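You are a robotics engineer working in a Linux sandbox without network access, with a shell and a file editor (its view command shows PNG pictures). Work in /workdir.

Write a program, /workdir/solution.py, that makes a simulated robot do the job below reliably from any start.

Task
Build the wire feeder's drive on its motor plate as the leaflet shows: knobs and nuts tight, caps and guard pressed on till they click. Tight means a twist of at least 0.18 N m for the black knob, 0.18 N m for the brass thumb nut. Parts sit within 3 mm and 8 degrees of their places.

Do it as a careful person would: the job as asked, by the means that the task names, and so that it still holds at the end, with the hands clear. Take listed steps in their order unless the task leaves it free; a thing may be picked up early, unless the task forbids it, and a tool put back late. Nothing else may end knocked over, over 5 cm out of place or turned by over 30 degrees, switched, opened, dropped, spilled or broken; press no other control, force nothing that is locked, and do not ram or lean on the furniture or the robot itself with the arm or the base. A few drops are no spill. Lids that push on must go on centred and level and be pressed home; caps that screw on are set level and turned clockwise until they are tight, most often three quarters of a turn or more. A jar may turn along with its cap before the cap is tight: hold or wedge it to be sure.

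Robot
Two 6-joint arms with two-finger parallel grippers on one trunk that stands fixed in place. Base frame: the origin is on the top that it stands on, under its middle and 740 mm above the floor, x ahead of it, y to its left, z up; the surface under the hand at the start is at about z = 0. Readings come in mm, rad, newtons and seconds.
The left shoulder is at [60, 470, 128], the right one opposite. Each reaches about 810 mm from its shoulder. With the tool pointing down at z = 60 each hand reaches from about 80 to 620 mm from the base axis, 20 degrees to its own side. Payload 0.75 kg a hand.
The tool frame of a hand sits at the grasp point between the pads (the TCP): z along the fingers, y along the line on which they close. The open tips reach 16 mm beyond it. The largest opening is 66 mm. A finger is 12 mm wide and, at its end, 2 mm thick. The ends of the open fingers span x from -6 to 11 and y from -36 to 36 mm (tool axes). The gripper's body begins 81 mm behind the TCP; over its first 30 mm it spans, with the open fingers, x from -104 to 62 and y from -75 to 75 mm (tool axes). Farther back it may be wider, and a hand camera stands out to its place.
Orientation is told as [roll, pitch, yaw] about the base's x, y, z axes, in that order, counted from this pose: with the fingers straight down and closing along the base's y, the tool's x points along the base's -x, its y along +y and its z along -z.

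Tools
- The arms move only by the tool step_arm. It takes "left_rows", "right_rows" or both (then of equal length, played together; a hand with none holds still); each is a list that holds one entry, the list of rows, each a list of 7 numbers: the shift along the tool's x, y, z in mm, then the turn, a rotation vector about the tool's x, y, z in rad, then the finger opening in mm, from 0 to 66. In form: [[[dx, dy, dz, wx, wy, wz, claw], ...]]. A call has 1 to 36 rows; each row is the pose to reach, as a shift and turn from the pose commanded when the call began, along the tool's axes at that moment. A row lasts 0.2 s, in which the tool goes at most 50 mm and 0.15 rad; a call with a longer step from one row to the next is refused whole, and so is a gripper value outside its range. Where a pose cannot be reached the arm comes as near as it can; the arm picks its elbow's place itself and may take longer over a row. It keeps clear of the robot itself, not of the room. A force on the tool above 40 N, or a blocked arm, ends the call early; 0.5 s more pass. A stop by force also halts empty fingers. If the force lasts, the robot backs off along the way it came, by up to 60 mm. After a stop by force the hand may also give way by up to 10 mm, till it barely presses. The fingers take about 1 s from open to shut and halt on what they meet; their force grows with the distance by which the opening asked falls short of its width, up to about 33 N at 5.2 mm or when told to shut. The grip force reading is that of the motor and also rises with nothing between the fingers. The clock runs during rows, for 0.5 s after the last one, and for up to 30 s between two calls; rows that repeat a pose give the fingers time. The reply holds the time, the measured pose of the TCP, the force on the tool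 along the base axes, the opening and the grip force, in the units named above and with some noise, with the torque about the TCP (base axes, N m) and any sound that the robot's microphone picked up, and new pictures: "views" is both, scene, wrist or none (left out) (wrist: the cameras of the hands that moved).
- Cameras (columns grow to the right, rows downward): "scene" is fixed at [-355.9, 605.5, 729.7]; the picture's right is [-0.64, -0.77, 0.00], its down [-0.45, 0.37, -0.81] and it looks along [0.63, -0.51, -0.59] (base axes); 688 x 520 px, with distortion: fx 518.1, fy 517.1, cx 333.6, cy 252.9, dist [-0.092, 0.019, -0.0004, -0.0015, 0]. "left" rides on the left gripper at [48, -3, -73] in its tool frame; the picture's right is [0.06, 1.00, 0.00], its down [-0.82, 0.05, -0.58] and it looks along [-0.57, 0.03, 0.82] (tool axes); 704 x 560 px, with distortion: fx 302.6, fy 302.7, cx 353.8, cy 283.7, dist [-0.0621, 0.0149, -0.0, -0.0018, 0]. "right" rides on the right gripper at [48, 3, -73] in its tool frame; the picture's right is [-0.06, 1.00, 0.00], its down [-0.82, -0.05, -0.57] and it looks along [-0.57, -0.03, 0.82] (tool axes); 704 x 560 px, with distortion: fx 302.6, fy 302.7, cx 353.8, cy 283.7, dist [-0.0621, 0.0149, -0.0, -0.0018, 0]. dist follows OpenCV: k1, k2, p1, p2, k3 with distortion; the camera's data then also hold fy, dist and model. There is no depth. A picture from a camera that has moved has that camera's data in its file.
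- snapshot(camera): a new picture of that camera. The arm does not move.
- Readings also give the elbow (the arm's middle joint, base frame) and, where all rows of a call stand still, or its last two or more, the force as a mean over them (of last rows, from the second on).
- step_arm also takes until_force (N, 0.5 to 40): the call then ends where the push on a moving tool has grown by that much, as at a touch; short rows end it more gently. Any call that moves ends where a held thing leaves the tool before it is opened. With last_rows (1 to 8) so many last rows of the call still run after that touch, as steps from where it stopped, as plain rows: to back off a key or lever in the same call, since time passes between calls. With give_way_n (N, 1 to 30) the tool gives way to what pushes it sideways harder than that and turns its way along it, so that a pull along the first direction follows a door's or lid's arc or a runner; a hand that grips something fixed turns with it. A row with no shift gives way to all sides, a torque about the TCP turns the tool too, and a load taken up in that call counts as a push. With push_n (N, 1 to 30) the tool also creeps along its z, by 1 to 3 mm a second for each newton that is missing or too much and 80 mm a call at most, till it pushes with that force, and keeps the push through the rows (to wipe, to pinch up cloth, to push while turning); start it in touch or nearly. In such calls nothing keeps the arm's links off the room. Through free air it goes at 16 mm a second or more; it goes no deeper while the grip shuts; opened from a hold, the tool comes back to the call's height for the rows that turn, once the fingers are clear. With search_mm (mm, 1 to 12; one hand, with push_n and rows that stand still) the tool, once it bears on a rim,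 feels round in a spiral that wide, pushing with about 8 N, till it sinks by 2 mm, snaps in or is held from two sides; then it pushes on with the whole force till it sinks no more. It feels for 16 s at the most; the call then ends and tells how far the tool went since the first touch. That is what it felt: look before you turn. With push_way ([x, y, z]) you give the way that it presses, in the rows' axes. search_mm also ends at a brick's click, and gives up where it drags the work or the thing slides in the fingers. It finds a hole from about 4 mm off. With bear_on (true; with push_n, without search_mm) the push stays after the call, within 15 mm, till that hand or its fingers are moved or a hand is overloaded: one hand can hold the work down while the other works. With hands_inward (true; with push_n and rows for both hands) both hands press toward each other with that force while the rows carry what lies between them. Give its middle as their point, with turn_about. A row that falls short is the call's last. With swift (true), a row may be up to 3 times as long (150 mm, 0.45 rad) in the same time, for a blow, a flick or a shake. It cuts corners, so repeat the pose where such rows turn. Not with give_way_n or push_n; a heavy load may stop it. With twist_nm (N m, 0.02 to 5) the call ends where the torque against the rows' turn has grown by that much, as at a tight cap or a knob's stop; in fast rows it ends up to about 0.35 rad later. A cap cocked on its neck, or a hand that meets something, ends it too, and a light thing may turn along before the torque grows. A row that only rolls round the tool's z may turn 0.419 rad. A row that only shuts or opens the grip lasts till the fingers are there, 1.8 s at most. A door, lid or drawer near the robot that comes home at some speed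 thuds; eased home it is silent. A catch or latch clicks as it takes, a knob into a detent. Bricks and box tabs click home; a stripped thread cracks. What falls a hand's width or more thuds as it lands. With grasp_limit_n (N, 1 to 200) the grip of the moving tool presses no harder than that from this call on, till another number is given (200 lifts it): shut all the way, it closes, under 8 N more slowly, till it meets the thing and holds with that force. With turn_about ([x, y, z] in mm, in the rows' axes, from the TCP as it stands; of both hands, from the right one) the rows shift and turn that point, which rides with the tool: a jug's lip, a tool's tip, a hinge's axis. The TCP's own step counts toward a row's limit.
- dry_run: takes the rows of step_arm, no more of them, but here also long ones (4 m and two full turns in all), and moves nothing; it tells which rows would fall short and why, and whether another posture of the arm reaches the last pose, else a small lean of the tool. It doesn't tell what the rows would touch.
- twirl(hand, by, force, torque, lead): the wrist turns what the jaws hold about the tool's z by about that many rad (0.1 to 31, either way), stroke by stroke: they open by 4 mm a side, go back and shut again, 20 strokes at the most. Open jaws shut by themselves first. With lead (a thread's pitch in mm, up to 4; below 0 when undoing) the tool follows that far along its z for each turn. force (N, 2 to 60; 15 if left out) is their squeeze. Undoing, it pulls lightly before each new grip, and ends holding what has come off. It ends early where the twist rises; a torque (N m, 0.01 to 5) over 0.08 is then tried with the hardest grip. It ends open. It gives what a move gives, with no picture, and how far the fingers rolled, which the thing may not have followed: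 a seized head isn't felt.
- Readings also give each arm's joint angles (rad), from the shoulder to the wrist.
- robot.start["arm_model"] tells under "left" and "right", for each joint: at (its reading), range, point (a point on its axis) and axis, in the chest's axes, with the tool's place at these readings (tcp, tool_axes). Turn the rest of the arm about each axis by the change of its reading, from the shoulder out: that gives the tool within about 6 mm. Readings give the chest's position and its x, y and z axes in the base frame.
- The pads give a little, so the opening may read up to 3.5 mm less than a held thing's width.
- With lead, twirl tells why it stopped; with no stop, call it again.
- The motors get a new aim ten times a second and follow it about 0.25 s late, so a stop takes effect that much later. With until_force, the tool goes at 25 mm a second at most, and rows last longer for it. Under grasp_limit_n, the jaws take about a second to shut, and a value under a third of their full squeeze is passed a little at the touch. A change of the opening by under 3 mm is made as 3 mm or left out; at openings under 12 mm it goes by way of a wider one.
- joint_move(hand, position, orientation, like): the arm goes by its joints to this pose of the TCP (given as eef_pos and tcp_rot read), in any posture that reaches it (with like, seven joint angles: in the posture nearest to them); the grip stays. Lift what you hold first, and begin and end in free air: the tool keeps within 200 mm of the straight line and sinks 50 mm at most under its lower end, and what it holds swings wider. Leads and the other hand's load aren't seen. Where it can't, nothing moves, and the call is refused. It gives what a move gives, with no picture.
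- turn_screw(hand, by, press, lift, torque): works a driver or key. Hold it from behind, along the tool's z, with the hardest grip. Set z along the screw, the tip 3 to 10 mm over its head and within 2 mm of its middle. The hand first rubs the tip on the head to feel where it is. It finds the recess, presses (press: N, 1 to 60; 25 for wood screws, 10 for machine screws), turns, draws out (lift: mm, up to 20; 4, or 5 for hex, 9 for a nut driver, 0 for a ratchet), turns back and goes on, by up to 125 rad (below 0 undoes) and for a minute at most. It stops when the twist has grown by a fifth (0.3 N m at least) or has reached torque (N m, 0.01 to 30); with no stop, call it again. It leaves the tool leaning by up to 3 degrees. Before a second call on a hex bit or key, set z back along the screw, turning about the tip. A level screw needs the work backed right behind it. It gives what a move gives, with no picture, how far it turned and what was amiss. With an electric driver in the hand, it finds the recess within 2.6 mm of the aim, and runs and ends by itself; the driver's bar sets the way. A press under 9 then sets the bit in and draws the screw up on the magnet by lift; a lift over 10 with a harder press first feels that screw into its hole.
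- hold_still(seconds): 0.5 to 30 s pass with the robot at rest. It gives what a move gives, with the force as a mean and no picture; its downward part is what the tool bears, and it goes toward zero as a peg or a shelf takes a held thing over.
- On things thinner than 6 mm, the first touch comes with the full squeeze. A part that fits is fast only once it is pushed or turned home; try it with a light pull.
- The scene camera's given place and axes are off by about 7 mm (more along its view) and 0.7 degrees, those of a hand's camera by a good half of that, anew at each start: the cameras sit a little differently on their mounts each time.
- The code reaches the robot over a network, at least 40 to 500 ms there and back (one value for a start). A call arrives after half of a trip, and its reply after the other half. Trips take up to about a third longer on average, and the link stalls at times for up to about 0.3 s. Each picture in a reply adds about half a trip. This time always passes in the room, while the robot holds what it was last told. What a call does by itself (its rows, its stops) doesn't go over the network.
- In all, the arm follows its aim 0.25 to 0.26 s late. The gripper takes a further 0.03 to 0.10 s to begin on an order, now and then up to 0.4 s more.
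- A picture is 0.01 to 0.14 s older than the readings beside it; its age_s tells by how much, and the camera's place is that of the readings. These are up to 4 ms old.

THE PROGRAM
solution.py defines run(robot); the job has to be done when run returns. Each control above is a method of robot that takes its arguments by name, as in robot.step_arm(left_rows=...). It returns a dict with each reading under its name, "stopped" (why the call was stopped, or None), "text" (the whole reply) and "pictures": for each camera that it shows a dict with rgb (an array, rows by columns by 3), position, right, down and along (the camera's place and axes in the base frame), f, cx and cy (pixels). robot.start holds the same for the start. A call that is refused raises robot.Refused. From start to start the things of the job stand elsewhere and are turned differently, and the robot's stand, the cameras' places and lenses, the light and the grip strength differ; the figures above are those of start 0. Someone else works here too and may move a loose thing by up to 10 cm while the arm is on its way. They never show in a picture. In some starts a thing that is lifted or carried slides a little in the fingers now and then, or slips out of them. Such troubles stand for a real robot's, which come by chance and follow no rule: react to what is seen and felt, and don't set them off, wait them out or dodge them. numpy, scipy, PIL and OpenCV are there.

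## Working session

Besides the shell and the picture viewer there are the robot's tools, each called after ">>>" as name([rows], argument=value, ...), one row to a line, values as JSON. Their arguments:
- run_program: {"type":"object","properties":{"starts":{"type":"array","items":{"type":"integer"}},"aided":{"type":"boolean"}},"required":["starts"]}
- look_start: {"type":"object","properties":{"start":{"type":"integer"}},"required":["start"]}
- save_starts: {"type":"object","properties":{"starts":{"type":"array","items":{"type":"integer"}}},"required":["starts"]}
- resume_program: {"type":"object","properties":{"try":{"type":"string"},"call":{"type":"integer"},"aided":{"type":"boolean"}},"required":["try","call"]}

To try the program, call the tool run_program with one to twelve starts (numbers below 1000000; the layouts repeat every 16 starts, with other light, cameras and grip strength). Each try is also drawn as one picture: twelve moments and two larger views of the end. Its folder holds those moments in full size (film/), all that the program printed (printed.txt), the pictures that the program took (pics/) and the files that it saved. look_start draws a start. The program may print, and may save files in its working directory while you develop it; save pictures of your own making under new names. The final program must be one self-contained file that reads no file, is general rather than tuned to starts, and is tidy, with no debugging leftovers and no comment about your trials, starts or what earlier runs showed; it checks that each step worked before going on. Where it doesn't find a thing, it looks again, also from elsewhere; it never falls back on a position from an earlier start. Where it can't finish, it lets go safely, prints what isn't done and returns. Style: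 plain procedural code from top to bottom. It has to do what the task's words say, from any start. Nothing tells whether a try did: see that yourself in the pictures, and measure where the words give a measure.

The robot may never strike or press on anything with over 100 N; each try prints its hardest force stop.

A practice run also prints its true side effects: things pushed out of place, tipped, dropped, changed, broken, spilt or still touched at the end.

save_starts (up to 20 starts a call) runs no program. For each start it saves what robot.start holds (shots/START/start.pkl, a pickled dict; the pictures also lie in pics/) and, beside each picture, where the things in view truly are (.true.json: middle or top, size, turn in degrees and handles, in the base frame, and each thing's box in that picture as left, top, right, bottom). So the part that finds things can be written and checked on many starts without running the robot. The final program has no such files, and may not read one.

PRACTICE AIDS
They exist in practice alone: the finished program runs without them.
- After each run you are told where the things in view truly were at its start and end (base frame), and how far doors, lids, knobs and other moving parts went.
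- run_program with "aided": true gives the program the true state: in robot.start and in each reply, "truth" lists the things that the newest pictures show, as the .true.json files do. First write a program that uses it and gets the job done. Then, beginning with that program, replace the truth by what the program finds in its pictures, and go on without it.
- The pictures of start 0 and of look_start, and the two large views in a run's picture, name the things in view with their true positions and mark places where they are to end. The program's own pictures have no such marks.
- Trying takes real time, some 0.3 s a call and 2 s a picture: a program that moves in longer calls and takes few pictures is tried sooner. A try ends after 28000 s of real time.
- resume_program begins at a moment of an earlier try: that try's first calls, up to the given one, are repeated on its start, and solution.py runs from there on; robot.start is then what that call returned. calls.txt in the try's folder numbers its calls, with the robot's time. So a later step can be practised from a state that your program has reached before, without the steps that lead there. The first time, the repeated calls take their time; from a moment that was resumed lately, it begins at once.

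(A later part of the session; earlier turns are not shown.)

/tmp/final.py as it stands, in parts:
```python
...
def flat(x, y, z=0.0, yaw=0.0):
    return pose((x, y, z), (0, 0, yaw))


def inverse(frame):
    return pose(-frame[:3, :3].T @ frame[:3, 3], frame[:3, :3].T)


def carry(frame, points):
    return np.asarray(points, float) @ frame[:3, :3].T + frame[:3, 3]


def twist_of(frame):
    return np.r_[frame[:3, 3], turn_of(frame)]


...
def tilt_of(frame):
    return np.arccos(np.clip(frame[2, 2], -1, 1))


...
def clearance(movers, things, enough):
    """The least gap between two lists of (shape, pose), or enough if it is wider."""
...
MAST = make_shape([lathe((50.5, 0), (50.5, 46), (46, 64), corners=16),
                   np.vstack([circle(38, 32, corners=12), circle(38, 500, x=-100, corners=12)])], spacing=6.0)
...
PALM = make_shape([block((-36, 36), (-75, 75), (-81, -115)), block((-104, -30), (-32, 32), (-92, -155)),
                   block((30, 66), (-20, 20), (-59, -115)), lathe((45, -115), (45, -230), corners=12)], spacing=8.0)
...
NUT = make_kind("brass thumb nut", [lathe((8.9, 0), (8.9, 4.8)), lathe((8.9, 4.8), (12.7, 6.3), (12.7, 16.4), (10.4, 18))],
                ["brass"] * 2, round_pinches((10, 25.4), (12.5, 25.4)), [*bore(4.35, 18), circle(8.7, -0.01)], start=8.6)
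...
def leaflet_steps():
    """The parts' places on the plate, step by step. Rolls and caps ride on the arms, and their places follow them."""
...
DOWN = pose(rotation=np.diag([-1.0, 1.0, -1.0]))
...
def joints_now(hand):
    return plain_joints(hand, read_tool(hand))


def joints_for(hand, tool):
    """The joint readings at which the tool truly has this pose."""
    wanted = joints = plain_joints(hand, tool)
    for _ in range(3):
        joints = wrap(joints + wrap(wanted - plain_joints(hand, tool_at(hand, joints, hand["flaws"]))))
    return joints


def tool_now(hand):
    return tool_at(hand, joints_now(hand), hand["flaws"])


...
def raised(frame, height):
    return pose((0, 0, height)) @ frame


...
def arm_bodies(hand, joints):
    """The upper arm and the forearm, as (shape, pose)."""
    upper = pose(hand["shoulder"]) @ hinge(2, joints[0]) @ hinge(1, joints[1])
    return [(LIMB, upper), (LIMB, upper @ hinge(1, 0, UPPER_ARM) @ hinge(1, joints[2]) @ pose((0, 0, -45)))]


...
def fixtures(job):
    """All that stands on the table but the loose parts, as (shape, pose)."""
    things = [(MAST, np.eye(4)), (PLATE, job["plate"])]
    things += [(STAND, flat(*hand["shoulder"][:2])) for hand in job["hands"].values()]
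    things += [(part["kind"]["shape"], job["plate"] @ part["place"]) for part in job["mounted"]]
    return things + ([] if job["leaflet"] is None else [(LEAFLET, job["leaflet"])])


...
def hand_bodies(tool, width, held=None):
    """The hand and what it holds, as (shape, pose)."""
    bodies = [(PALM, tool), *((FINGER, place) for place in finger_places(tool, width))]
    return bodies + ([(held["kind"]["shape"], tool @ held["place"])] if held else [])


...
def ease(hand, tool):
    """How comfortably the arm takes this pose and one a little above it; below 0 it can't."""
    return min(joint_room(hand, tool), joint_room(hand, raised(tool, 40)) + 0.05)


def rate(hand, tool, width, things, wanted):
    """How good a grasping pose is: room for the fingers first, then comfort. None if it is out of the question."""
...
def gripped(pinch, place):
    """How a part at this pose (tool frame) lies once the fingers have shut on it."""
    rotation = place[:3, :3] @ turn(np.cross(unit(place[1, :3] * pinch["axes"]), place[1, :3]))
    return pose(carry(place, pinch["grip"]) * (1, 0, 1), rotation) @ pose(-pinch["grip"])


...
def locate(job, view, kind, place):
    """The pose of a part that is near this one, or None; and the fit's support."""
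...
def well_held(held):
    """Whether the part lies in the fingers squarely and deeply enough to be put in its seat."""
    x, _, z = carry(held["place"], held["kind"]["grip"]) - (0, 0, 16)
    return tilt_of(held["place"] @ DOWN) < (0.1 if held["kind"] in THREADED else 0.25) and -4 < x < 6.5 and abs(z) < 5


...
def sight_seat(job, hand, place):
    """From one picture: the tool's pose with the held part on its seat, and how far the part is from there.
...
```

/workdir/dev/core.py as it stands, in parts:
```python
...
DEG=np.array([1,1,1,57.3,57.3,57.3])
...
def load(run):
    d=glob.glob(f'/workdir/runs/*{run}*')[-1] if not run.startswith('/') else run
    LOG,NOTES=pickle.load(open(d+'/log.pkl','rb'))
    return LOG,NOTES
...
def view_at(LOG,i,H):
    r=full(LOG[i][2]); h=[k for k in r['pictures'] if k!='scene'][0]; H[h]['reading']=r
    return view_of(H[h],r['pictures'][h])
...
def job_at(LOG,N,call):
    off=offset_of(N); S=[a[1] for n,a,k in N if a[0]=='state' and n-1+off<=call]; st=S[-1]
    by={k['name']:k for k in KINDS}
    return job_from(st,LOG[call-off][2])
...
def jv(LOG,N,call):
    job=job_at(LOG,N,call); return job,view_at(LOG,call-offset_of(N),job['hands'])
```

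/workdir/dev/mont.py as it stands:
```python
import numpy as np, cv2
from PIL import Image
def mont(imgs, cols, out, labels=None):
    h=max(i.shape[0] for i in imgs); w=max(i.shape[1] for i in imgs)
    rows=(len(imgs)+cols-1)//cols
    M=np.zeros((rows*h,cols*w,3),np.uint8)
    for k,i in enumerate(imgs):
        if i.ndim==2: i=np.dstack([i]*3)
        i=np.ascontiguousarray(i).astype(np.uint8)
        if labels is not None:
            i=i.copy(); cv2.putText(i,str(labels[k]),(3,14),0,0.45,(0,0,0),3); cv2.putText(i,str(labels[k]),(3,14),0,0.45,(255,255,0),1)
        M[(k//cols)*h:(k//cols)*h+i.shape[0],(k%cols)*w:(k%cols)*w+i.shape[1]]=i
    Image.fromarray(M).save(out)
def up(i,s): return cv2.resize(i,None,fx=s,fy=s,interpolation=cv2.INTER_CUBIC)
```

View /workdir/runs/035_start107/film.png

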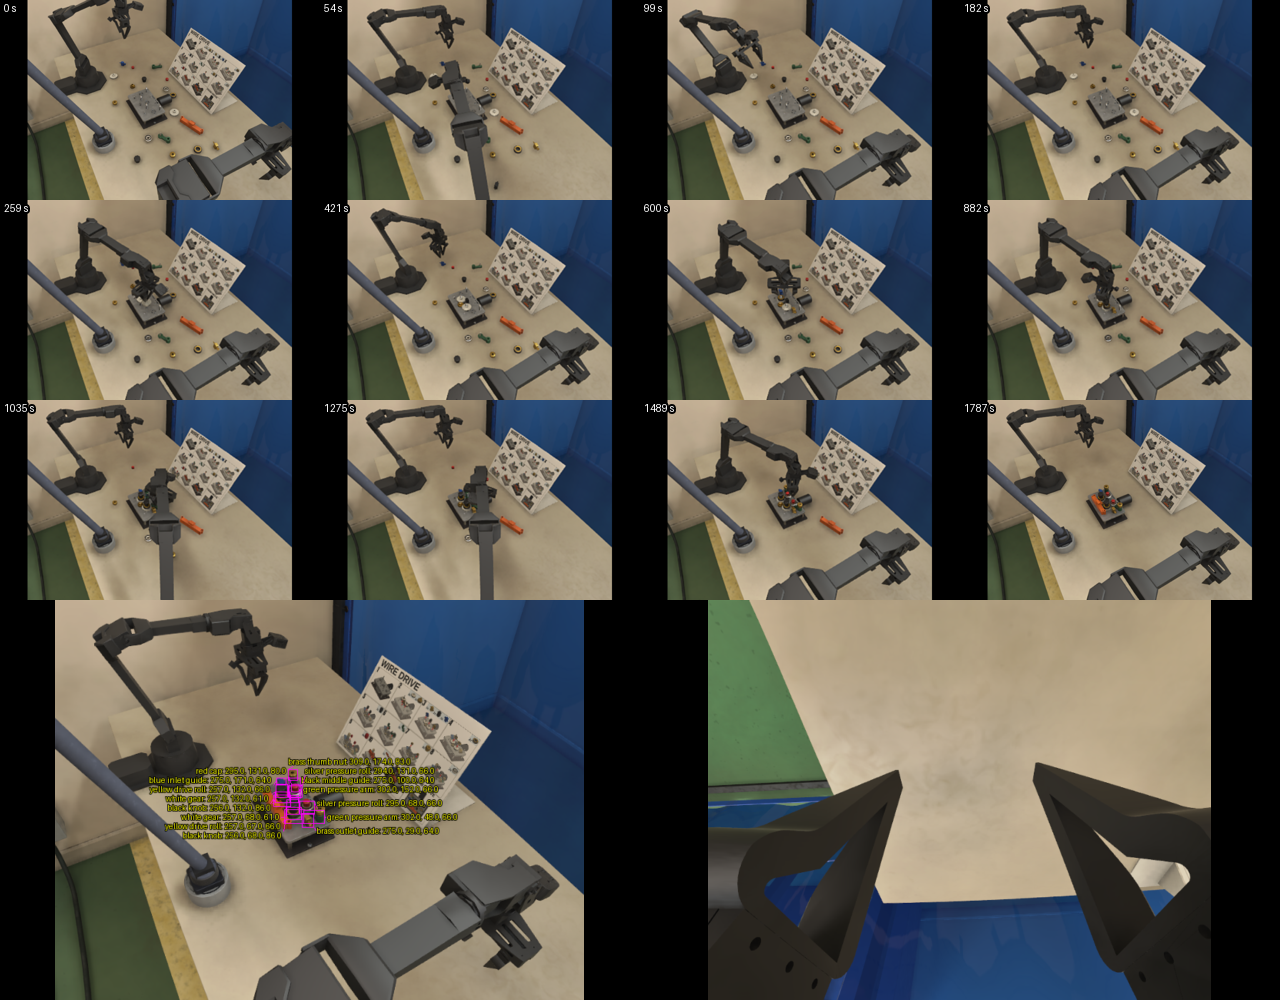

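```bash
cd /workdir/dev; cat harness.py | head -80; cat > t12.py <<'E'
from core import *
for run,c0,c,h in (('035_start101',500,503,'right'),('035_start105',406,409,'left'),('035_start101',522,522,'right')):
    LOG,N=load(run)
    job=job_at(LOG,N,c); hand=job['hands'][h]
    hand['reading']=LOG[c0][2]; t=tool_now(hand); print('pick tool',twist_of(t@DOWN)*DEG, joints_now(hand))
    hand['reading']=LOG[c][2]; t=tool_now(hand); print('seat tool',twist_of(t@DOWN)*DEG, joints_now(hand))
    for dz in (0,-22):
        tool=raised(t,dz)
        print(ease(hand,tool), clearance([(PALM, tool)], [(MAST,np.eye(4))], 3.0), clearance(arm_bodies(hand, joints_for(hand,tool))[1:], [(MAST,np.eye(4))], 0.0), clearance(hand_bodies(tool,25.4),fixtures(job),5), rate(hand,tool,25.4,fixtures(job),1.0))
E
python3 t12.py
```

```text
# ---- development harness (not part of the final program)
import pickle as _pickle, time as _time, traceback as _tb, types as _types
_LOG, _NOTES, _SAID = [], [], []
def note(*a, **k):
    _NOTES.append((len(_LOG), a, k))
def say(*a):
    _SAID.append(' '.join(map(str, ['[%d]' % (len(_LOG) - 1 + globals().get('OFFSET', 0)), *[np.round(x, 2) if isinstance(x, (float, np.ndarray, np.floating)) else x for x in a]])).replace('np.float64', '').replace('array', ''))
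def _strip(r):
    r = dict(r)
    if r.get('pictures'): r['pictures'] = {h: {k: (cv2.imencode('.png', v)[1] if k == 'rgb' else v) for k, v in p.items()} for h, p in r['pictures'].items()}
    return r
_run = run
def run(robot):
    np.set_printoptions(suppress=True, precision=2, linewidth=200)
    proxy = _types.SimpleNamespace(start=robot.start, Refused=robot.Refused)
    _LOG.append(('start', {}, _strip(robot.start)))
    def wrapped(name):
        def call(**kw):
            r = getattr(robot, name)(**kw)
            _LOG.append((name, kw, _strip(r)))
            if r.get('stopped'): say('STOPPED', name, str(r['stopped'])[:150].replace('the force on the tool changed by as much as was asked', 'touch').split('; the commanded')[0])
            more = [l[:250] for l in r['text'].split('\n') if not l.startswith(('left_', 'right_', 'chest', 't:', 'stops so far')) and 'joints allow' not in l and l.strip()]
            more = [l for l in more if l[:100] != str(r.get('stopped'))[:100]]
            if more: say('TEXT', more)
            return r
        return call
    for name in ('step_arm', 'snapshot', 'dry_run', 'twirl', 'hold_still', 'joint_move'):
        setattr(proxy, name, wrapped(name))
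    t0 = _time.process_time()
    try:
        _run(proxy)
    except Exception:
        print(_tb.format_exc()[-1500:])
    print('cpu', round(_time.process_time() - t0), '|', '; '.join(l[:60] for l in _SAID if any(w in l for w in ('LOST', 'SLID', 'search', 'not inserted', 'False', 'blocked', 'thud', 'crack')))[:900])
    open('said.txt', 'w').write('\n'.join(_SAID) + '\n')
    _pickle.dump((_LOG, _NOTES), open('log.pkl', 'wb'))
def _plain(job):
    def part(p): return dict(p, kind=p['kind']['name'])
    return dict(plate=job['plate'], leaflet=job['leaflet'], loose=[part(p) for p in job['loose']], mounted=[part(p) for p in job['mounted']],
                hands={n: dict(flaws=h['flaws'], mount=h['mount'], claw=h['claw'], held=h['held'] and part(h['held'])) for n, h in job['hands'].items()})
def dump(job):
    note('state', _plain(job))
def restore(robot, state):
    note('offset', OFFSET)
    by = {k['name']: k for k in KINDS}
    def part(p): return dict(p, kind=by[p['kind']])
    hands, last_seen = {}, {}
    for n, h in state['hands'].items():
        side = 1 if n == 'left' else -1
        hands[n] = dict(h, robot=robot, name=n, side=side, reading=robot.start, backed=np.zeros(6), heard='', last_seen=last_seen, shoulder=np.array([60.0, 470.0 * side, 128.0]), held=h['held'] and part(h['held']))
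    return dict(hands=hands, last_seen=last_seen, sightings=[], viewpoints=[], missed=[], plate=state['plate'], leaflet=state['leaflet'], loose=[part(p) for p in state['loose']], mounted=[part(p) for p in state['mounted']])
if 'STATE' in globals():
    def new_job(robot): return restore(robot, STATE)
    def prepare(job): return True
pick tool [218.08  67.22  23.6   -0.33   0.19  69.83] [ 1.3   1.07  0.69 -0.05  1.39  0.06]
seat tool [ 308.41 -175.65  115.33   -0.22    0.58   49.43] [ 0.89  0.36  1.55 -0.04  1.24  0.  ]
0.8219499835105333 3.0 0.0 5 0.4994059703529791
0.8916531163534731 3.0 0.0 4.490302866749687 0.49939646250861847
pick tool [236.46 210.39  24.6    0.36  -0.07 -60.03] [-0.98  0.3   1.98  0.    0.88  0.02]
seat tool [309.16 -23.73 119.64   0.31   0.37 -70.16] [-1.1   1.    0.48 -0.    1.68  0.07]
0.011465562455148695 3.0 0.0 5 None
0.18408319845651205 3.0 0.0 5 0.17403795948880538
pick tool [142.51 -98.61  27.28  -0.37   0.05  77.35] [ 1.37  0.48  1.71 -0.05  0.96  0.01]
seat tool [142.51 -98.61  27.28  -0.37   0.05  77.35] [ 1.37  0.48  1.71 -0.05  0.96  0.01]
0.8923186481806074 3.0 0.0 5 0.4986201894758212
0.8413501771565384 3.0 0.0 5 0.4984920492800561
```

```bash
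cd /workdir/dev; cat > t12.py <<'E'
from core import *
import core
for run,cg,c0,c,h,spot,side in (('035_start101',499,500,503,'right',(218.8,67.7),-1),('035_start105',405,406,409,'left',(235.8,210),1)):
    LOG,N=load(run)
    job,v=jv(LOG,N,cg); hand=job['hands'][h]
    place,sup=locate(job,v,NUT,flat(*spot,0,0)); print('seen',twist_of(place)*DEG)
    hand['reading']=LOG[c0][2]
    hand['held']=held=dict(kind=NUT,width=25.4,support=sup,place=gripped(NUT,inverse(tool_now(hand))@place))
    v=view_at(LOG,c,job['hands']); core.look=lambda hand:v
    seat=[s for s in leaflet_steps()[5] if s['side']==side][0]
    tool,off=core.sight_seat(job,hand,seat['place'])
    print(well_held(held),tilt_of(held['place']@DOWN),carry(held['place'],NUT['grip']),ease(hand,tool),rate(hand,tool,25.4,fixtures(job),1.0),twist_of(tool@DOWN)*DEG)
E
python3 t12.py; grep -n "^\[50[0-4]\]" ../runs/035_start101/said.txt
```

```text
seen [218.76  67.96   2.52   0.02  -0.01   0.  ]
  held [0.4, -0.0, -0.9, -0.0, -0.8, 0.0] 0.55 0.57
  plate [ 0.16  0.85  0.26 -0.35  1.04  0.05] 0.59
  offset [ -0.99  -1.27  21.61   1.07  -1.22 -20.14]
False 0.02087819121589964 [-0.56 -0.04 10.16] 0.8563815281884508 0.4993524846785359 [ 309.5  -174.22   93.71   -0.4     2.24   49.43]
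seen [236.07 210.17   0.4   -0.12  -0.05  -0.  ]
  held [0.5, -0.0, -1.0, 0.0, -1.4, 0.0] 0.67 0.72
  plate [ 0.21 -0.73  0.14  0.18  0.11 -0.07] 0.61
  offset [  0.67   1.99  22.52  -1.22  -0.64 -10.04]
True 0.02807293034814306 [ 0.55 -0.03 13.24] 0.06542280076272906 None [308.66 -26.16  97.1    1.09   1.6  -70.16]
366:[500]   width 25.9 25.4
367:[503]   held [0.3, -0.0, -0.6, -0.0, -0.8, -0.0] 0.56 0.59
368:[503]   plate [ 0.16  0.85  0.27 -0.34  1.04  0.04] 0.59
369:[503]   offset [-0.53 -1.62 21.75  1.18 -0.99 -0.14]
370:[503] not inserted
```

>>> run_program(starts=[112,113,114,115,124,125,127,133,137,140,141,143])

```text
start 112: the program ran to its end; ended at 1755 s after 706 calls; force stops 0; side effects: none; picture: runs/036_start112/film.png
truly, at the start (base frame, mm): brass pinion middle [460.0, 466.0, 10.0], turned 3.0 degrees; blue inlet guide middle [431.0, 142.0, 14.0], turned 4.0 degrees; black middle guide middle [147.0, -109.0, 14.0], turned 175.0 degrees; brass outlet guide middle [181.0, -347.0, 14.0], turned -5.0 degrees; white gear middle [270.0, 351.0, 11.0], turned -32.0 degrees; yellow drive roll middle [378.0, 271.0, 6.0], turned 135.0 degrees; green pressure arm middle [483.0, 351.0, 16.0], turned -175.0 degrees; silver pressure roll middle [163.0, 233.0, 6.0], turned 1.0 degrees; white gear middle [189.0, -191.0, 11.0], turned -33.0 degrees; yellow drive roll middle [204.0, -97.0, 6.0], turned 17.0 degrees; green pressure arm middle [488.0, -271.0, 16.0], turned 56.0 degrees; silver pressure roll middle [278.0, -214.0, 6.0], turned -61.0 degrees; black knob middle [453.0, -28.0, 14.0], turned 66.0 degrees; red cap middle [450.0, 83.0, 7.0], turned 43.0 degrees; brass thumb nut middle [408.0, 445.0, 9.0], turned 134.0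 degrees; black knob middle [368.0, -112.0, 14.0], turned 6.0 degrees
truly, at the end (base frame, mm): brass pinion middle [237.0, 100.0, 60.0], turned -97.0 degrees; blue inlet guide middle [275.0, 171.0, 64.0], turned -90.0 degrees; black middle guide middle [275.0, 100.0, 64.0], turned -90.0 degrees; brass outlet guide middle [275.0, 29.0, 64.0], turned 90.0 degrees; white gear middle [256.0, 132.0, 61.0], turned -69.0 degrees; yellow drive roll middle [256.0, 133.0, 66.0], turned 74.0 degrees; green pressure arm middle [302.0, 152.0, 66.0], turned -109.0 degrees; silver pressure roll middle [295.0, 131.0, 66.0], turned -100.0 degrees; white gear middle [256.0, 68.0, 61.0], turned 10.0 degrees; yellow drive roll middle [256.0, 68.0, 66.0], turned -84.0 degrees; green pressure arm middle [301.0, 48.0, 66.0], turned 109.0 degrees; silver pressure roll middle [295.0, 69.0, 66.0], turned -151.0 degrees; black knob middle [256.0, 132.0, 86.0], turned 87.0 degrees; red cap middle [295.0, 132.0, 80.0], turned 39.0 degrees; brass thumb nut middle [309.0, 174.0, 83.0], turned 68.0 degrees; black knob middle [256.0, 68.0, 86.0], turned 64.0 degrees
The drive is built.
cpu 172 | [157]   slid? [-0.4, 0.2, 3.9, -0.6, -1.0, 0.4] 0.73 SLID; [493]   searched -1.9

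start 113: the program ran to its end; ended at 1649 s after 644 calls; force stops 0; side effects: none; picture: runs/036_start113/film.png
truly, at the start (base frame, mm): brass pinion middle [395.0, 297.0, 10.0], turned -176.0 degrees; blue inlet guide middle [354.0, 233.0, 14.0], turned 104.0 degrees; black middle guide middle [412.0, -36.0, 14.0], turned -141.0 degrees; white gear middle [379.0, 441.0, 11.0], turned 53.0 degrees; yellow drive roll middle [195.0, 325.0, 6.0], turned -139.0 degrees; green pressure arm middle [310.0, -100.0, 16.0], turned -132.0 degrees; silver pressure roll middle [445.0, 331.0, 6.0], turned 84.0 degrees; white gear middle [382.0, -323.0, 11.0], turned 63.0 degrees; yellow drive roll middle [198.0, -97.0, 6.0], turned -149.0 degrees; green pressure arm middle [364.0, 116.0, 16.0], turned -105.0 degrees; silver pressure roll middle [-19.0, -249.0, 6.0], turned -6.0 degrees; black knob middle [111.0, 231.0, 14.0], turned 25.0 degrees; red cap middle [385.0, 21.0, 7.0], turned -172.0 degrees; brass thumb nut middle [200.0, 390.0, 9.0], turned 8.0 degrees; black knob middle [301.0, -249.0, 14.0], turned -159.0 degrees; red cap middle [96.0, -325.0, 7.0], turned -65.0 degrees
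truly, at the end (base frame, mm): brass pinion middle [187.0, 50.0, 60.0], turned 115.0 degrees; blue inlet guide middle [225.0, 121.0, 64.0], turned -90.0 degrees; black middle guide middle [225.0, 50.0, 64.0], turned -90.0 degrees; brass outlet guide middle [225.0, -21.0, 64.0], turned 90.0 degrees; white gear middle [206.0, 82.0, 61.0], turned -6.0 degrees; yellow drive roll middle [206.0, 81.0, 66.0], turned -179.0 degrees; green pressure arm middle [252.0, -2.0, 66.0], turned 109.0 degrees; silver pressure roll middle [244.0, 81.0, 66.0], turned -56.0 degrees; white gear middle [206.0, 18.0, 61.0], turned 102.0 degrees; yellow drive roll middle [206.0, 17.0, 66.0], turned -129.0 degrees; green pressure arm middle [252.0, 102.0, 66.0], turned -109.0 degrees; silver pressure roll middle [244.0, 19.0, 66.0], turned 43.0 degrees; black knob middle [206.0, 82.0, 86.0], turned 43.0 degrees; red cap middle [244.0, 81.0, 80.0], turned -2.0 degrees; brass thumb nut middle [259.0, 124.0, 83.0], turned -5.0 degrees; black knob middle [206.0, 18.0, 86.0], turned -128.0 degrees
The drive is built.
cpu 162 | [225]   slid? [1.8, -0.3, -1.8, -0.3, 6.5, -9.6] 0.62 SLID; [227]   slid? [2.2, -0.5, -2.9, -1.0, 13.4, -6.9] 0.49 SLID; [227] not inserted; [229]   slid? [-4.1, 0.3, 3.1, -0.0, -20.8, 9.5] 0.8 SLID; [234] search black knob [101.57  59.03  10.  ]

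start 114: the program ran to its end; ended at 2026 s after 748 calls; force stops 0; side effects: none; picture: runs/036_start114/film.png
truly, at the start (base frame, mm): brass pinion middle [99.0, 285.0, 10.0], turned -57.0 degrees; blue inlet guide middle [360.0, 262.0, 14.0], turned 98.0 degrees; black middle guide middle [433.0, -440.0, 14.0], turned -135.0 degrees; brass outlet guide middle [403.0, -167.0, 14.0], turned -155.0 degrees; white gear middle [251.0, 71.0, 11.0], turned 134.0 degrees; yellow drive roll middle [260.0, 141.0, 6.0], turned -82.0 degrees; green pressure arm middle [466.0, -92.0, 16.0], turned 38.0 degrees; silver pressure roll middle [406.0, 130.0, 6.0], turned 93.0 degrees; white gear middle [221.0, -490.0, 11.0], turned 77.0 degrees; yellow drive roll middle [130.0, -78.0, 6.0], turned -129.0 degrees; green pressure arm middle [163.0, -329.0, 16.0], turned -133.0 degrees; silver pressure roll middle [401.0, -294.0, 6.0], turned -105.0 degrees; black knob middle [500.0, 150.0, 14.0], turned 179.0 degrees; red cap middle [353.0, 35.0, 7.0], turned 71.0 degrees; brass thumb nut middle [253.0, 206.0, 9.0], turned 161.0 degrees; black knob middle [151.0, -188.0, 14.0], turned -62.0 degrees
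truly, at the end (base frame, mm): brass pinion middle [238.0, -100.0, 60.0], turned -36.0 degrees; blue inlet guide middle [275.0, -29.0, 64.0], turned -90.0 degrees; black middle guide middle [275.0, -100.0, 64.0], turned -90.0 degrees; brass outlet guide middle [275.0, -171.0, 64.0], turned 90.0 degrees; white gear middle [256.0, -68.0, 61.0], turned 124.0 degrees; yellow drive roll middle [257.0, -132.0, 66.0], turned -101.0 degrees; green pressure arm middle [301.0, -48.0, 66.0], turned -109.0 degrees; silver pressure roll middle [295.0, -131.0, 66.0], turned 145.0 degrees; white gear middle [257.0, -132.0, 61.0], turned 143.0 degrees; yellow drive roll middle [256.0, -67.0, 66.0], turned -119.0 degrees; green pressure arm middle [302.0, -152.0, 66.0], turned 109.0 degrees; silver pressure roll middle [294.0, -68.0, 66.0], turned 65.0 degrees; black knob middle [256.0, -132.0, 86.0], turned 110.0 degrees; red cap middle [294.0, -69.0, 80.0], turned 11.0 degrees; brass thumb nut middle [309.0, -26.0, 83.0], turned 131.0 degrees; black knob middle [256.0, -68.0, 86.0], turned -72.0 degrees
The drive is built.
cpu 228 | [220] LOST yellow drive roll [121.83 -20.25  31.43]; [223] search yellow drive roll [121.83 -20.25  10.  ]; [317]   slid? [-0.5, 0.4, -0.5, 0.1, -1.2, 9.3] 0.85 SLID; [494] search brass thumb nut [  71.73 -314.91   10.  ]; [515]   searched -0.94; [695]   slid? [0.2, 0.0, 6.9, -0.4, 0.1, 0.1] 0.71 SLID; [695] not inserted; [702] search orange gear guard [  81.35 -138.39   10.  ]

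start 115: the program ran to its end; ended at 1895 s after 648 calls; force stops 0; side effects: none; picture: runs/036_start115/film.png
truly, at the start (base frame, mm): brass pinion middle [410.0, 355.0, 10.0], turned 70.0 degrees; blue inlet guide middle [117.0, 197.0, 14.0], turned 52.0 degrees; black middle guide middle [435.0, -315.0, 14.0], turned 75.0 degrees; brass outlet guide middle [235.0, -358.0, 14.0], turned -37.0 degrees; white gear middle [258.0, 246.0, 11.0], turned 159.0 degrees; yellow drive roll middle [407.0, -9.0, 6.0], turned -130.0 degrees; green pressure arm middle [398.0, -100.0, 16.0], turned -114.0 degrees; silver pressure roll middle [309.0, 67.0, 6.0], turned -155.0 degrees; white gear middle [377.0, -345.0, 11.0], turned -91.0 degrees; yellow drive roll middle [361.0, -443.0, 6.0], turned -33.0 degrees; green pressure arm middle [228.0, -430.0, 16.0], turned -135.0 degrees; silver pressure roll middle [81.0, -149.0, 6.0], turned -151.0 degrees; black knob middle [426.0, 164.0, 14.0], turned -61.0 degrees; red cap middle [108.0, 249.0, 7.0], turned -145.0 degrees; brass thumb nut middle [324.0, 1.0, 9.0], turned -116.0 degrees; black knob middle [225.0, -229.0, 14.0], turned -125.0 degrees
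truly, at the end (base frame, mm): brass pinion middle [187.0, -50.0, 60.0], turned -9.0 degrees; blue inlet guide middle [225.0, 21.0, 64.0], turned -90.0 degrees; black middle guide middle [225.0, -50.0, 64.0], turned 90.0 degrees; brass outlet guide middle [225.0, -121.0, 64.0], turned 90.0 degrees; white gear middle [207.0, -18.0, 61.0], turned 128.0 degrees; yellow drive roll middle [207.0, -18.0, 66.0], turned -102.0 degrees; green pressure arm middle [251.0, 2.0, 66.0], turned -109.0 degrees; silver pressure roll middle [244.0, -18.0, 66.0], turned 165.0 degrees; white gear middle [207.0, -82.0, 61.0], turned -42.0 degrees; yellow drive roll middle [207.0, -82.0, 66.0], turned 46.0 degrees; green pressure arm middle [252.0, -102.0, 66.0], turned 109.0 degrees; silver pressure roll middle [245.0, -82.0, 66.0], turned -80.0 degrees; black knob middle [206.0, -18.0, 86.0], turned -94.0 degrees; red cap middle [244.0, -18.0, 80.0], turned -97.0 degrees; brass thumb nut middle [259.0, 24.0, 83.0], turned -155.0 degrees; black knob middle [206.0, -82.0, 86.0], turned -103.0 degrees
The drive is built.
cpu 167 | [471] not inserted; [478] search silver pressure roll [340.74  78.06  10.  ]

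start 124: the program ran to its end; ended at 1504 s after 592 calls; force stops 0; side effects: none; picture: runs/036_start124/film.png
truly, at the start (base frame, mm): brass pinion middle [373.0, 122.0, 10.0], turned -159.0 degrees; blue inlet guide middle [441.0, 109.0, 14.0], turned 63.0 degrees; black middle guide middle [133.0, -214.0, 14.0], turned -117.0 degrees; brass outlet guide middle [270.0, -451.0, 14.0], turned 78.0 degrees; white gear middle [175.0, 357.0, 11.0], turned -75.0 degrees; yellow drive roll middle [304.0, 108.0, 6.0], turned 146.0 degrees; green pressure arm middle [368.0, 230.0, 16.0], turned 98.0 degrees; silver pressure roll middle [61.0, 114.0, 6.0], turned 107.0 degrees; white gear middle [336.0, -214.0, 11.0], turned 73.0 degrees; yellow drive roll middle [311.0, -334.0, 6.0], turned 24.0 degrees; green pressure arm middle [411.0, -24.0, 16.0], turned 123.0 degrees; silver pressure roll middle [219.0, -355.0, 6.0], turned 114.0 degrees; black knob middle [196.0, 234.0, 14.0], turned -178.0 degrees; red cap middle [436.0, 388.0, 7.0], turned 128.0 degrees; brass thumb nut middle [369.0, 41.0, 9.0], turned -79.0 degrees; black knob middle [199.0, -278.0, 14.0], turned -86.0 degrees
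truly, at the end (base frame, mm): brass pinion middle [187.0, -50.0, 60.0], turned 152.0 degrees; blue inlet guide middle [225.0, 21.0, 64.0], turned -90.0 degrees; black middle guide middle [225.0, -50.0, 64.0], turned -90.0 degrees; brass outlet guide middle [225.0, -121.0, 64.0], turned 90.0 degrees; white gear middle [206.0, -18.0, 61.0], turned -104.0 degrees; yellow drive roll middle [206.0, -19.0, 66.0], turned 118.0 degrees; green pressure arm middle [251.0, 2.0, 66.0], turned -110.0 degrees; silver pressure roll middle [244.0, -19.0, 66.0], turned 37.0 degrees; white gear middle [207.0, -82.0, 61.0], turned 102.0 degrees; yellow drive roll middle [207.0, -82.0, 66.0], turned 82.0 degrees; green pressure arm middle [252.0, -102.0, 66.0], turned 109.0 degrees; silver pressure roll middle [245.0, -82.0, 66.0], turned -125.0 degrees; black knob middle [206.0, -18.0, 86.0], turned 134.0 degrees; red cap middle [244.0, -19.0, 80.0], turned 118.0 degrees; brass thumb nut middle [259.0, 24.0, 83.0], turned -129.0 degrees; black knob middle [206.0, -82.0, 86.0], turned -82.0 degrees
The drive is built.
cpu 145 | [317]   slid? [-0.2, -0.1, 0.3, 0.2, -2.1, 2.0] 0.73 SLID

start 125: the program ran to its end; ended at 1934 s after 743 calls; force stops 0; side effects: none; picture: runs/036_start125/film.png
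truly, at the start (base frame, mm): brass pinion middle [241.0, 102.0, 10.0], turned -159.0 degrees; blue inlet guide middle [316.0, 359.0, 14.0], turned 19.0 degrees; black middle guide middle [290.0, -151.0, 14.0], turned -173.0 degrees; brass outlet guide middle [238.0, -516.0, 14.0], turned -162.0 degrees; white gear middle [79.0, 107.0, 11.0], turned 49.0 degrees; yellow drive roll middle [354.0, 136.0, 6.0], turned 68.0 degrees; green pressure arm middle [145.0, 326.0, 16.0], turned 27.0 degrees; silver pressure roll middle [195.0, 192.0, 6.0], turned 84.0 degrees; white gear middle [367.0, -4.0, 11.0], turned -125.0 degrees; yellow drive roll middle [78.0, -339.0, 6.0], turned -146.0 degrees; green pressure arm middle [451.0, -431.0, 16.0], turned 111.0 degrees; silver pressure roll middle [176.0, -304.0, 6.0], turned 101.0 degrees; black knob middle [291.0, 185.0, 14.0], turned -108.0 degrees; red cap middle [0.0, 255.0, 7.0], turned -17.0 degrees; brass thumb nut middle [254.0, 329.0, 9.0], turned -61.0 degrees; black knob middle [205.0, -436.0, 14.0], turned -158.0 degrees
truly, at the end (base frame, mm): brass pinion middle [137.0, -50.0, 60.0], turned 162.0 degrees; blue inlet guide middle [175.0, 21.0, 64.0], turned -90.0 degrees; black middle guide middle [175.0, -50.0, 64.0], turned -90.0 degrees; brass outlet guide middle [175.0, -121.0, 64.0], turned 90.0 degrees; white gear middle [156.0, -18.0, 61.0], turned 59.0 degrees; yellow drive roll middle [156.0, -19.0, 66.0], turned 29.0 degrees; green pressure arm middle [201.0, 2.0, 66.0], turned -110.0 degrees; silver pressure roll middle [194.0, -19.0, 66.0], turned -16.0 degrees; white gear middle [157.0, -82.0, 61.0], turned -105.0 degrees; yellow drive roll middle [157.0, -82.0, 66.0], turned 154.0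 degrees; green pressure arm middle [201.0, -102.0, 66.0], turned 110.0 degrees; silver pressure roll middle [194.0, -82.0, 66.0], turned -149.0 degrees; black knob middle [156.0, -18.0, 86.0], turned -156.0 degrees; red cap middle [194.0, -18.0, 81.0], turned 131.0 degrees; brass thumb nut middle [209.0, 24.0, 83.0], turned -123.0 degrees; black knob middle [156.0, -82.0, 86.0], turned -81.0 degrees
Not done: red cap, red cap, orange gear guard
cpu 204 | [464]   searched 0.92; [477]   searched 0.49; [583]   slid? [4.0, 0.5, -4.8, 0.2, 7.1, -0.0] 0.74 SLID; [585]   slid? [8.5, 0.2, -3.5, 0.1, -28.6, 0.0] 0.54 SLID; [585] not inserted; [587]   slid? [-10.7, -0.4, 2.2, -0.1, 7.4, -0.1] 0.73 SLID; [592] search red cap [297.91  18.41  10.  ]; [615]   slid? [3.9, 0.4, -4.9, 0.3, 7.2, -0.0] 0.73 SLID; [617] not inserted; [619]   slid? [-4.7, -0.5, 5.3, -0.2, -6.4, -0.0] 0.86 SLID; [624] search red cap [319.64  17.27  10.  ]; [648]   slid? [4.1, 0.5, -4.9, 0.2, 7.4, -0.0] 0.69 SLID; [650] not inserted; [652]   slid? [-4.8, -0.5, 5.4, -0.2, -6.7, -0.0] 0.9 SLID; [657] search red cap [318.68  15.44  10.  ]; [678]   slid? [4.3, 0.4, -5.3, 0.3, 14.6, -0.0] 0.73 SLID; [680]   slid? [8.6, -0.5, -2.5, -0.4, -27.6, -0.1] 0.61 SLID; [680] not inserted; [682]   slid? [-11.1, 0.2, -4.6, 0.1, -5.5, 0.0] 0.58 SLID; [687] search red cap [298.13  17.52  10.  ]

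start 127: the program ran to its end; ended at 2149 s after 775 calls; force stops 0; side effects: none; picture: runs/036_start127/film.png
truly, at the start (base frame, mm): brass pinion middle [367.0, 163.0, 10.0], turned 12.0 degrees; blue inlet guide middle [96.0, 158.0, 14.0], turned 124.0 degrees; black middle guide middle [323.0, -381.0, 14.0], turned 80.0 degrees; brass outlet guide middle [78.0, -321.0, 14.0], turned -178.0 degrees; white gear middle [75.0, -119.0, 11.0], turned 11.0 degrees; yellow drive roll middle [90.0, -54.0, 6.0], turned 11.0 degrees; green pressure arm middle [407.0, -142.0, 16.0], turned 125.0 degrees; silver pressure roll middle [392.0, 63.0, 6.0], turned 65.0 degrees; white gear middle [448.0, -430.0, 11.0], turned 131.0 degrees; yellow drive roll middle [286.0, -282.0, 6.0], turned 140.0 degrees; green pressure arm middle [341.0, -306.0, 16.0], turned 94.0 degrees; silver pressure roll middle [181.0, -457.0, 6.0], turned -59.0 degrees; black knob middle [277.0, 64.0, 14.0], turned 126.0 degrees; red cap middle [267.0, 166.0, 7.0], turned -52.0 degrees; brass thumb nut middle [168.0, 286.0, 9.0], turned -138.0 degrees; black knob middle [334.0, -176.0, 14.0], turned 16.0 degrees
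truly, at the end (base frame, mm): brass pinion middle [188.0, -100.0, 60.0], turned 2.0 degrees; blue inlet guide middle [225.0, -29.0, 64.0], turned -90.0 degrees; black middle guide middle [225.0, -100.0, 64.0], turned 90.0 degrees; brass outlet guide middle [225.0, -171.0, 64.0], turned 90.0 degrees; white gear middle [206.0, -68.0, 61.0], turned -9.0 degrees; yellow drive roll middle [206.0, -69.0, 66.0], turned -11.0 degrees; green pressure arm middle [251.0, -48.0, 66.0], turned -110.0 degrees; silver pressure roll middle [244.0, -68.0, 66.0], turned 159.0 degrees; white gear middle [207.0, -132.0, 61.0], turned -171.0 degrees; yellow drive roll middle [207.0, -132.0, 66.0], turned -172.0 degrees; green pressure arm middle [251.0, -152.0, 66.0], turned 109.0 degrees; silver pressure roll middle [244.0, -131.0, 66.0], turned 99.0 degrees; black knob middle [206.0, -68.0, 86.0], turned 127.0 degrees; red cap middle [244.0, -132.0, 80.0], turned -133.0 degrees; brass thumb nut middle [259.0, -26.0, 83.0], turned 173.0 degrees; black knob middle [206.0, -132.0, 86.0], turned 23.0 degrees
The drive is built.
cpu 234 | [110] LOST brass pinion [120.1   59.21  43.47]; [110] search brass pinion [120.1   59.21  10.  ]; [170] TEXT ['heard: thud']; [170] not inserted; [170] LOST blue inlet guide [112.86 118.02 115.25]; [170] search blue inlet guide [112.86 118.02  10.  ]; [184] search blue inlet guide [ 20. 204.  10.]; [205] search blue inlet guide [118.21  76.69  10.  ]; [230]   searched -2.25; [534]   searched 0.73; [620]   slid? [-1.9, 0.2, -0.3, -0.2, -28.3, -0.1] 0.75 SLID; [628] search silver pressure roll [ 299.14 -319.95   10.  ]

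start 133: the program ran to its end; ended at 1947 s after 728 calls; force stops 0; side effects: none; picture: runs/036_start133/film.png
truly, at the start (base frame, mm): brass pinion middle [297.0, 55.0, 10.0], turned 81.0 degrees; blue inlet guide middle [367.0, 325.0, 14.0], turned 133.0 degrees; brass outlet guide middle [121.0, -22.0, 14.0], turned -98.0 degrees; white gear middle [326.0, 226.0, 11.0], turned 178.0 degrees; yellow drive roll middle [230.0, 236.0, 6.0], turned -54.0 degrees; green pressure arm middle [51.0, 161.0, 16.0], turned -85.0 degrees; silver pressure roll middle [365.0, 159.0, 6.0], turned 142.0 degrees; white gear middle [480.0, -192.0, 11.0], turned 153.0 degrees; yellow drive roll middle [353.0, -487.0, 6.0], turned 107.0 degrees; green pressure arm middle [255.0, -552.0, 16.0], turned -114.0 degrees; silver pressure roll middle [142.0, -253.0, 6.0], turned -83.0 degrees; black knob middle [477.0, 48.0, 14.0], turned 16.0 degrees; red cap middle [357.0, 87.0, 7.0], turned -61.0 degrees; brass thumb nut middle [588.0, 190.0, 9.0], turned 127.0 degrees; black knob middle [386.0, -37.0, 14.0], turned -13.0 degrees; red cap middle [458.0, 2.0, 7.0], turned 84.0 degrees
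truly, at the end (base frame, mm): brass pinion middle [238.0, -100.0, 60.0], turned 111.0 degrees; blue inlet guide middle [275.0, -29.0, 64.0], turned -90.0 degrees; black middle guide middle [275.0, -100.0, 64.0], turned -90.0 degrees; brass outlet guide middle [275.0, -171.0, 64.0], turned 90.0 degrees; white gear middle [257.0, -132.0, 61.0], turned 129.0 degrees; yellow drive roll middle [257.0, -132.0, 66.0], turned -75.0 degrees; green pressure arm middle [301.0, -48.0, 66.0], turned -109.0 degrees; silver pressure roll middle [295.0, -132.0, 66.0], turned -168.0 degrees; white gear middle [257.0, -68.0, 61.0], turned -178.0 degrees; yellow drive roll middle [257.0, -68.0, 66.0], turned -165.0 degrees; green pressure arm middle [302.0, -152.0, 66.0], turned 109.0 degrees; silver pressure roll middle [294.0, -69.0, 66.0], turned 47.0 degrees; black knob middle [256.0, -132.0, 86.0], turned -80.0 degrees; red cap middle [294.0, -68.0, 80.0], turned -138.0 degrees; brass thumb nut middle [309.0, -174.0, 83.0], turned -5.0 degrees; black knob middle [256.0, -68.0, 86.0], turned 2.0 degrees
The drive is built.
cpu 184 | [168]   searched -2.1; [435]   searched -0.06; [484] TEXT ['heard: thud']; [484] LOST brass thumb nut [281.07 204.17 132.58]; [484] search brass thumb nut [281.07 204.17  10.  ]

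start 137: the program ran to its end; ended at 1989 s after 719 calls; force stops 0; side effects: none; picture: runs/036_start137/film.png
truly, at the start (base frame, mm): brass pinion middle [206.0, 281.0, 10.0], turned 69.0 degrees; blue inlet guide middle [40.0, 75.0, 14.0], turned 177.0 degrees; black middle guide middle [331.0, -520.0, 14.0], turned 6.0 degrees; brass outlet guide middle [203.0, -309.0, 14.0], turned 119.0 degrees; white gear middle [389.0, 346.0, 11.0], turned 99.0 degrees; yellow drive roll middle [365.0, 9.0, 6.0], turned 56.0 degrees; green pressure arm middle [347.0, 90.0, 16.0], turned -61.0 degrees; silver pressure roll middle [436.0, -49.0, 6.0], turned 31.0 degrees; white gear middle [135.0, -144.0, 11.0], turned 72.0 degrees; yellow drive roll middle [214.0, -453.0, 6.0], turned -154.0 degrees; green pressure arm middle [465.0, -137.0, 16.0], turned 35.0 degrees; silver pressure roll middle [319.0, -379.0, 6.0], turned -63.0 degrees; black knob middle [510.0, 194.0, 14.0], turned -180.0 degrees; red cap middle [198.0, 125.0, 7.0], turned 112.0 degrees; brass thumb nut middle [237.0, 210.0, 9.0], turned -115.0 degrees; black knob middle [405.0, -206.0, 14.0], turned -12.0 degrees
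truly, at the end (base frame, mm): blue inlet guide middle [275.0, -29.0, 64.0], turned -90.0 degrees; black middle guide middle [275.0, -100.0, 64.0], turned 90.0 degrees; brass outlet guide middle [275.0, -171.0, 64.0], turned 90.0 degrees; white gear middle [257.0, -132.0, 61.0], turned 19.0 degrees; yellow drive roll middle [257.0, -68.0, 66.0], turned 85.0 degrees; green pressure arm middle [302.0, -48.0, 66.0], turned -109.0 degrees; silver pressure roll middle [295.0, -68.0, 66.0], turned -179.0 degrees; white gear middle [257.0, -68.0, 61.0], turned 62.0 degrees; yellow drive roll middle [257.0, -132.0, 66.0], turned -34.0 degrees; green pressure arm middle [302.0, -152.0, 66.0], turned 109.0 degrees; silver pressure roll middle [295.0, -132.0, 66.0], turned 77.0 degrees; black knob middle [256.0, -132.0, 86.0], turned 111.0 degrees; red cap middle [295.0, -131.0, 80.0], turned 63.0 degrees; brass thumb nut middle [309.0, -26.0, 83.0], turned 161.0 degrees; black knob middle [256.0, -68.0, 86.0], turned -15.0 degrees; red cap middle [295.0, -68.0, 80.0], turned -150.0 degrees
The drive is built.
cpu 197 | [115] search brass pinion [205.29 285.29  10.  ]; [450] not inserted; [457] search brass thumb nut [142.37   1.35  10.  ]; [479]   searched -1.4

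start 140: the program ran to its end; ended at 1548 s after 615 calls; force stops 0; side effects: none; picture: runs/036_start140/film.png
truly, at the start (base frame, mm): brass pinion middle [373.0, 122.0, 10.0], turned -159.0 degrees; blue inlet guide middle [441.0, 109.0, 14.0], turned 63.0 degrees; black middle guide middle [133.0, -214.0, 14.0], turned -117.0 degrees; brass outlet guide middle [270.0, -451.0, 14.0], turned 78.0 degrees; white gear middle [175.0, 357.0, 11.0], turned -75.0 degrees; yellow drive roll middle [304.0, 108.0, 6.0], turned 146.0 degrees; green pressure arm middle [368.0, 230.0, 16.0], turned 98.0 degrees; silver pressure roll middle [61.0, 114.0, 6.0], turned 107.0 degrees; white gear middle [336.0, -214.0, 11.0], turned 73.0 degrees; yellow drive roll middle [311.0, -334.0, 6.0], turned 24.0 degrees; green pressure arm middle [411.0, -24.0, 16.0], turned 123.0 degrees; silver pressure roll middle [219.0, -355.0, 6.0], turned 114.0 degrees; black knob middle [196.0, 234.0, 14.0], turned -178.0 degrees; red cap middle [436.0, 388.0, 7.0], turned 128.0 degrees; brass thumb nut middle [369.0, 41.0, 9.0], turned -79.0 degrees; black knob middle [199.0, -278.0, 14.0], turned -86.0 degrees
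truly, at the end (base frame, mm): brass pinion middle [188.0, -50.0, 60.0], turned 153.0 degrees; blue inlet guide middle [225.0, 21.0, 64.0], turned -90.0 degrees; black middle guide middle [225.0, -50.0, 64.0], turned -90.0 degrees; brass outlet guide middle [225.0, -121.0, 64.0], turned 90.0 degrees; white gear middle [206.0, -18.0, 61.0], turned -75.0 degrees; yellow drive roll middle [206.0, -17.0, 66.0], turned 117.0 degrees; green pressure arm middle [252.0, 2.0, 66.0], turned -109.0 degrees; silver pressure roll middle [244.0, -18.0, 66.0], turned 38.0 degrees; white gear middle [206.0, -82.0, 61.0], turned 104.0 degrees; yellow drive roll middle [206.0, -82.0, 66.0], turned 82.0 degrees; green pressure arm middle [252.0, -102.0, 66.0], turned 109.0 degrees; silver pressure roll middle [244.0, -81.0, 66.0], turned -126.0 degrees; black knob middle [206.0, -18.0, 86.0], turned 175.0 degrees; red cap middle [244.0, -18.0, 80.0], turned 118.0 degrees; brass thumb nut middle [259.0, 24.0, 83.0], turned -106.0 degrees; black knob middle [206.0, -82.0, 86.0], turned -120.0 degrees
The drive is built.
cpu 132 |

start 141: the program ran to its end; ended at 1725 s after 669 calls; force stops 0; side effects: none; picture: runs/036_start141/film.png
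truly, at the start (base frame, mm): brass pinion middle [241.0, 102.0, 10.0], turned -159.0 degrees; blue inlet guide middle [316.0, 359.0, 14.0], turned 19.0 degrees; black middle guide middle [290.0, -151.0, 14.0], turned -173.0 degrees; brass outlet guide middle [238.0, -516.0, 14.0], turned -162.0 degrees; white gear middle [79.0, 107.0, 11.0], turned 49.0 degrees; yellow drive roll middle [354.0, 136.0, 6.0], turned 68.0 degrees; green pressure arm middle [145.0, 326.0, 16.0], turned 27.0 degrees; silver pressure roll middle [195.0, 192.0, 6.0], turned 84.0 degrees; white gear middle [367.0, -4.0, 11.0], turned -125.0 degrees; yellow drive roll middle [78.0, -339.0, 6.0], turned -146.0 degrees; green pressure arm middle [451.0, -431.0, 16.0], turned 111.0 degrees; silver pressure roll middle [176.0, -304.0, 6.0], turned 101.0 degrees; black knob middle [291.0, 185.0, 14.0], turned -108.0 degrees; red cap middle [0.0, 255.0, 7.0], turned -17.0 degrees; brass thumb nut middle [254.0, 329.0, 9.0], turned -61.0 degrees; black knob middle [205.0, -436.0, 14.0], turned -158.0 degrees
truly, at the end (base frame, mm): brass pinion middle [137.0, -50.0, 60.0], turned 161.0 degrees; blue inlet guide middle [175.0, 21.0, 64.0], turned -90.0 degrees; black middle guide middle [175.0, -50.0, 64.0], turned -90.0 degrees; brass outlet guide middle [175.0, -121.0, 64.0], turned 90.0 degrees; white gear middle [156.0, -18.0, 61.0], turned 58.0 degrees; yellow drive roll middle [156.0, -18.0, 66.0], turned 28.0 degrees; green pressure arm middle [201.0, 2.0, 66.0], turned -110.0 degrees; silver pressure roll middle [194.0, -18.0, 66.0], turned -15.0 degrees; white gear middle [157.0, -82.0, 61.0], turned -105.0 degrees; yellow drive roll middle [157.0, -82.0, 66.0], turned -100.0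 degrees; green pressure arm middle [202.0, -102.0, 66.0], turned 109.0 degrees; silver pressure roll middle [195.0, -81.0, 66.0], turned -149.0 degrees; black knob middle [156.0, -18.0, 86.0], turned -143.0 degrees; red cap middle [194.0, -18.0, 80.0], turned 64.0 degrees; brass thumb nut middle [209.0, 24.0, 83.0], turned -106.0 degrees; black knob middle [156.0, -82.0, 86.0], turned -97.0 degrees
The drive is built.
cpu 182 | [169] not inserted; [169] LOST brass outlet guide [ 241.79 -514.28  142.4 ]; [169] search brass outlet guide [ 241.79 -514.28   10.  ]; [249] not inserted; [249] LOST yellow drive roll [ 298.86 -159.88  130.66]; [249] search yellow drive roll [ 298.86 -159.88   10.  ]; [616]   slid? [-0.4, 0.1, 3.0, -0.0, -0.6, -0.0] 0.76 SLID

start 143: the program ran to its end; ended at 3783 s after 1171 calls; force stops 2, the hardest at 40 N; side effects: none; picture: runs/036_start143/film.png
truly, at the start (base frame, mm): brass pinion middle [367.0, 163.0, 10.0], turned 12.0 degrees; blue inlet guide middle [96.0, 158.0, 14.0], turned 124.0 degrees; black middle guide middle [323.0, -381.0, 14.0], turned 80.0 degrees; brass outlet guide middle [78.0, -321.0, 14.0], turned -178.0 degrees; white gear middle [75.0, -119.0, 11.0], turned 11.0 degrees; yellow drive roll middle [90.0, -54.0, 6.0], turned 11.0 degrees; green pressure arm middle [407.0, -142.0, 16.0], turned 125.0 degrees; silver pressure roll middle [392.0, 63.0, 6.0], turned 65.0 degrees; white gear middle [448.0, -430.0, 11.0], turned 131.0 degrees; yellow drive roll middle [286.0, -282.0, 6.0], turned 140.0 degrees; green pressure arm middle [341.0, -306.0, 16.0], turned 94.0 degrees; silver pressure roll middle [181.0, -457.0, 6.0], turned -59.0 degrees; black knob middle [277.0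, 64.0, 14.0], turned 126.0 degrees; red cap middle [267.0, 166.0, 7.0], turned -52.0 degrees; brass thumb nut middle [168.0, 286.0, 9.0], turned -138.0 degrees; black knob middle [334.0, -176.0, 14.0], turned 16.0 degrees
truly, at the end (base frame, mm): brass pinion middle [187.0, -100.0, 60.0], turned -8.0 degrees; blue inlet guide middle [225.0, -29.0, 64.0], turned -90.0 degrees; black middle guide middle [225.0, -100.0, 64.0], turned 90.0 degrees; brass outlet guide middle [225.0, -171.0, 64.0], turned 90.0 degrees; white gear middle [206.0, -68.0, 61.0], turned -8.0 degrees; yellow drive roll middle [207.0, -67.0, 66.0], turned -11.0 degrees; green pressure arm middle [251.0, -48.0, 66.0], turned -110.0 degrees; silver pressure roll middle [244.0, -68.0, 66.0], turned 144.0 degrees; white gear middle [207.0, -132.0, 61.0], turned -171.0 degrees; yellow drive roll middle [207.0, -132.0, 66.0], turned -177.0 degrees; green pressure arm middle [251.0, -152.0, 66.0], turned 110.0 degrees; silver pressure roll middle [244.0, -132.0, 66.0], turned 105.0 degrees; black knob middle [206.0, -68.0, 86.0], turned 124.0 degrees; red cap middle [244.0, -132.0, 80.0], turned -133.0 degrees; brass thumb nut middle [259.0, -26.0, 83.0], turned 178.0 degrees; black knob middle [206.0, -132.0, 86.0], turned 28.0 degrees
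The drive is built.
cpu 871 | [95]   searched 1.36; [105]   searched -0.19; [258] not inserted; [258] LOST yellow drive roll [ 282.37 -288.94  129.65]; [258] search yellow drive roll [ 282.37 -288.94   10.  ]; [492] TEXT ['heard: thud']; [492] not inserted; [492] LOST brass thumb nut [ 350.96 -236.15  119.05]; [492] search brass thumb nut [ 350.96 -236.15   10.  ]; [519] search brass thumb nut [ 280.39 -339.52   10.  ]; [545] search brass thumb nut [  80.36 -198.18   10.  ]; [617] search silver pressure roll [304. -84.  10.]; [649] search silver pressure roll [ 180. -464.   10.]; [717]   slid? [-3.4, 0.1, 1.2, 0.1, -35.3, 0.1] 0.7 SLID; [725] search silver pressure roll [ 278.43 -317.84   10.  ]; [739] TEXT ['heard: thud']; [739] not inserted; [739] LOST silver pressure roll [ 267.15 -212.18  143.41]; [739] search silver pressure roll [ 267.15 -212.18   10.  ]; [757] search silver pressure roll [ 116. -272.   10.]; [
```

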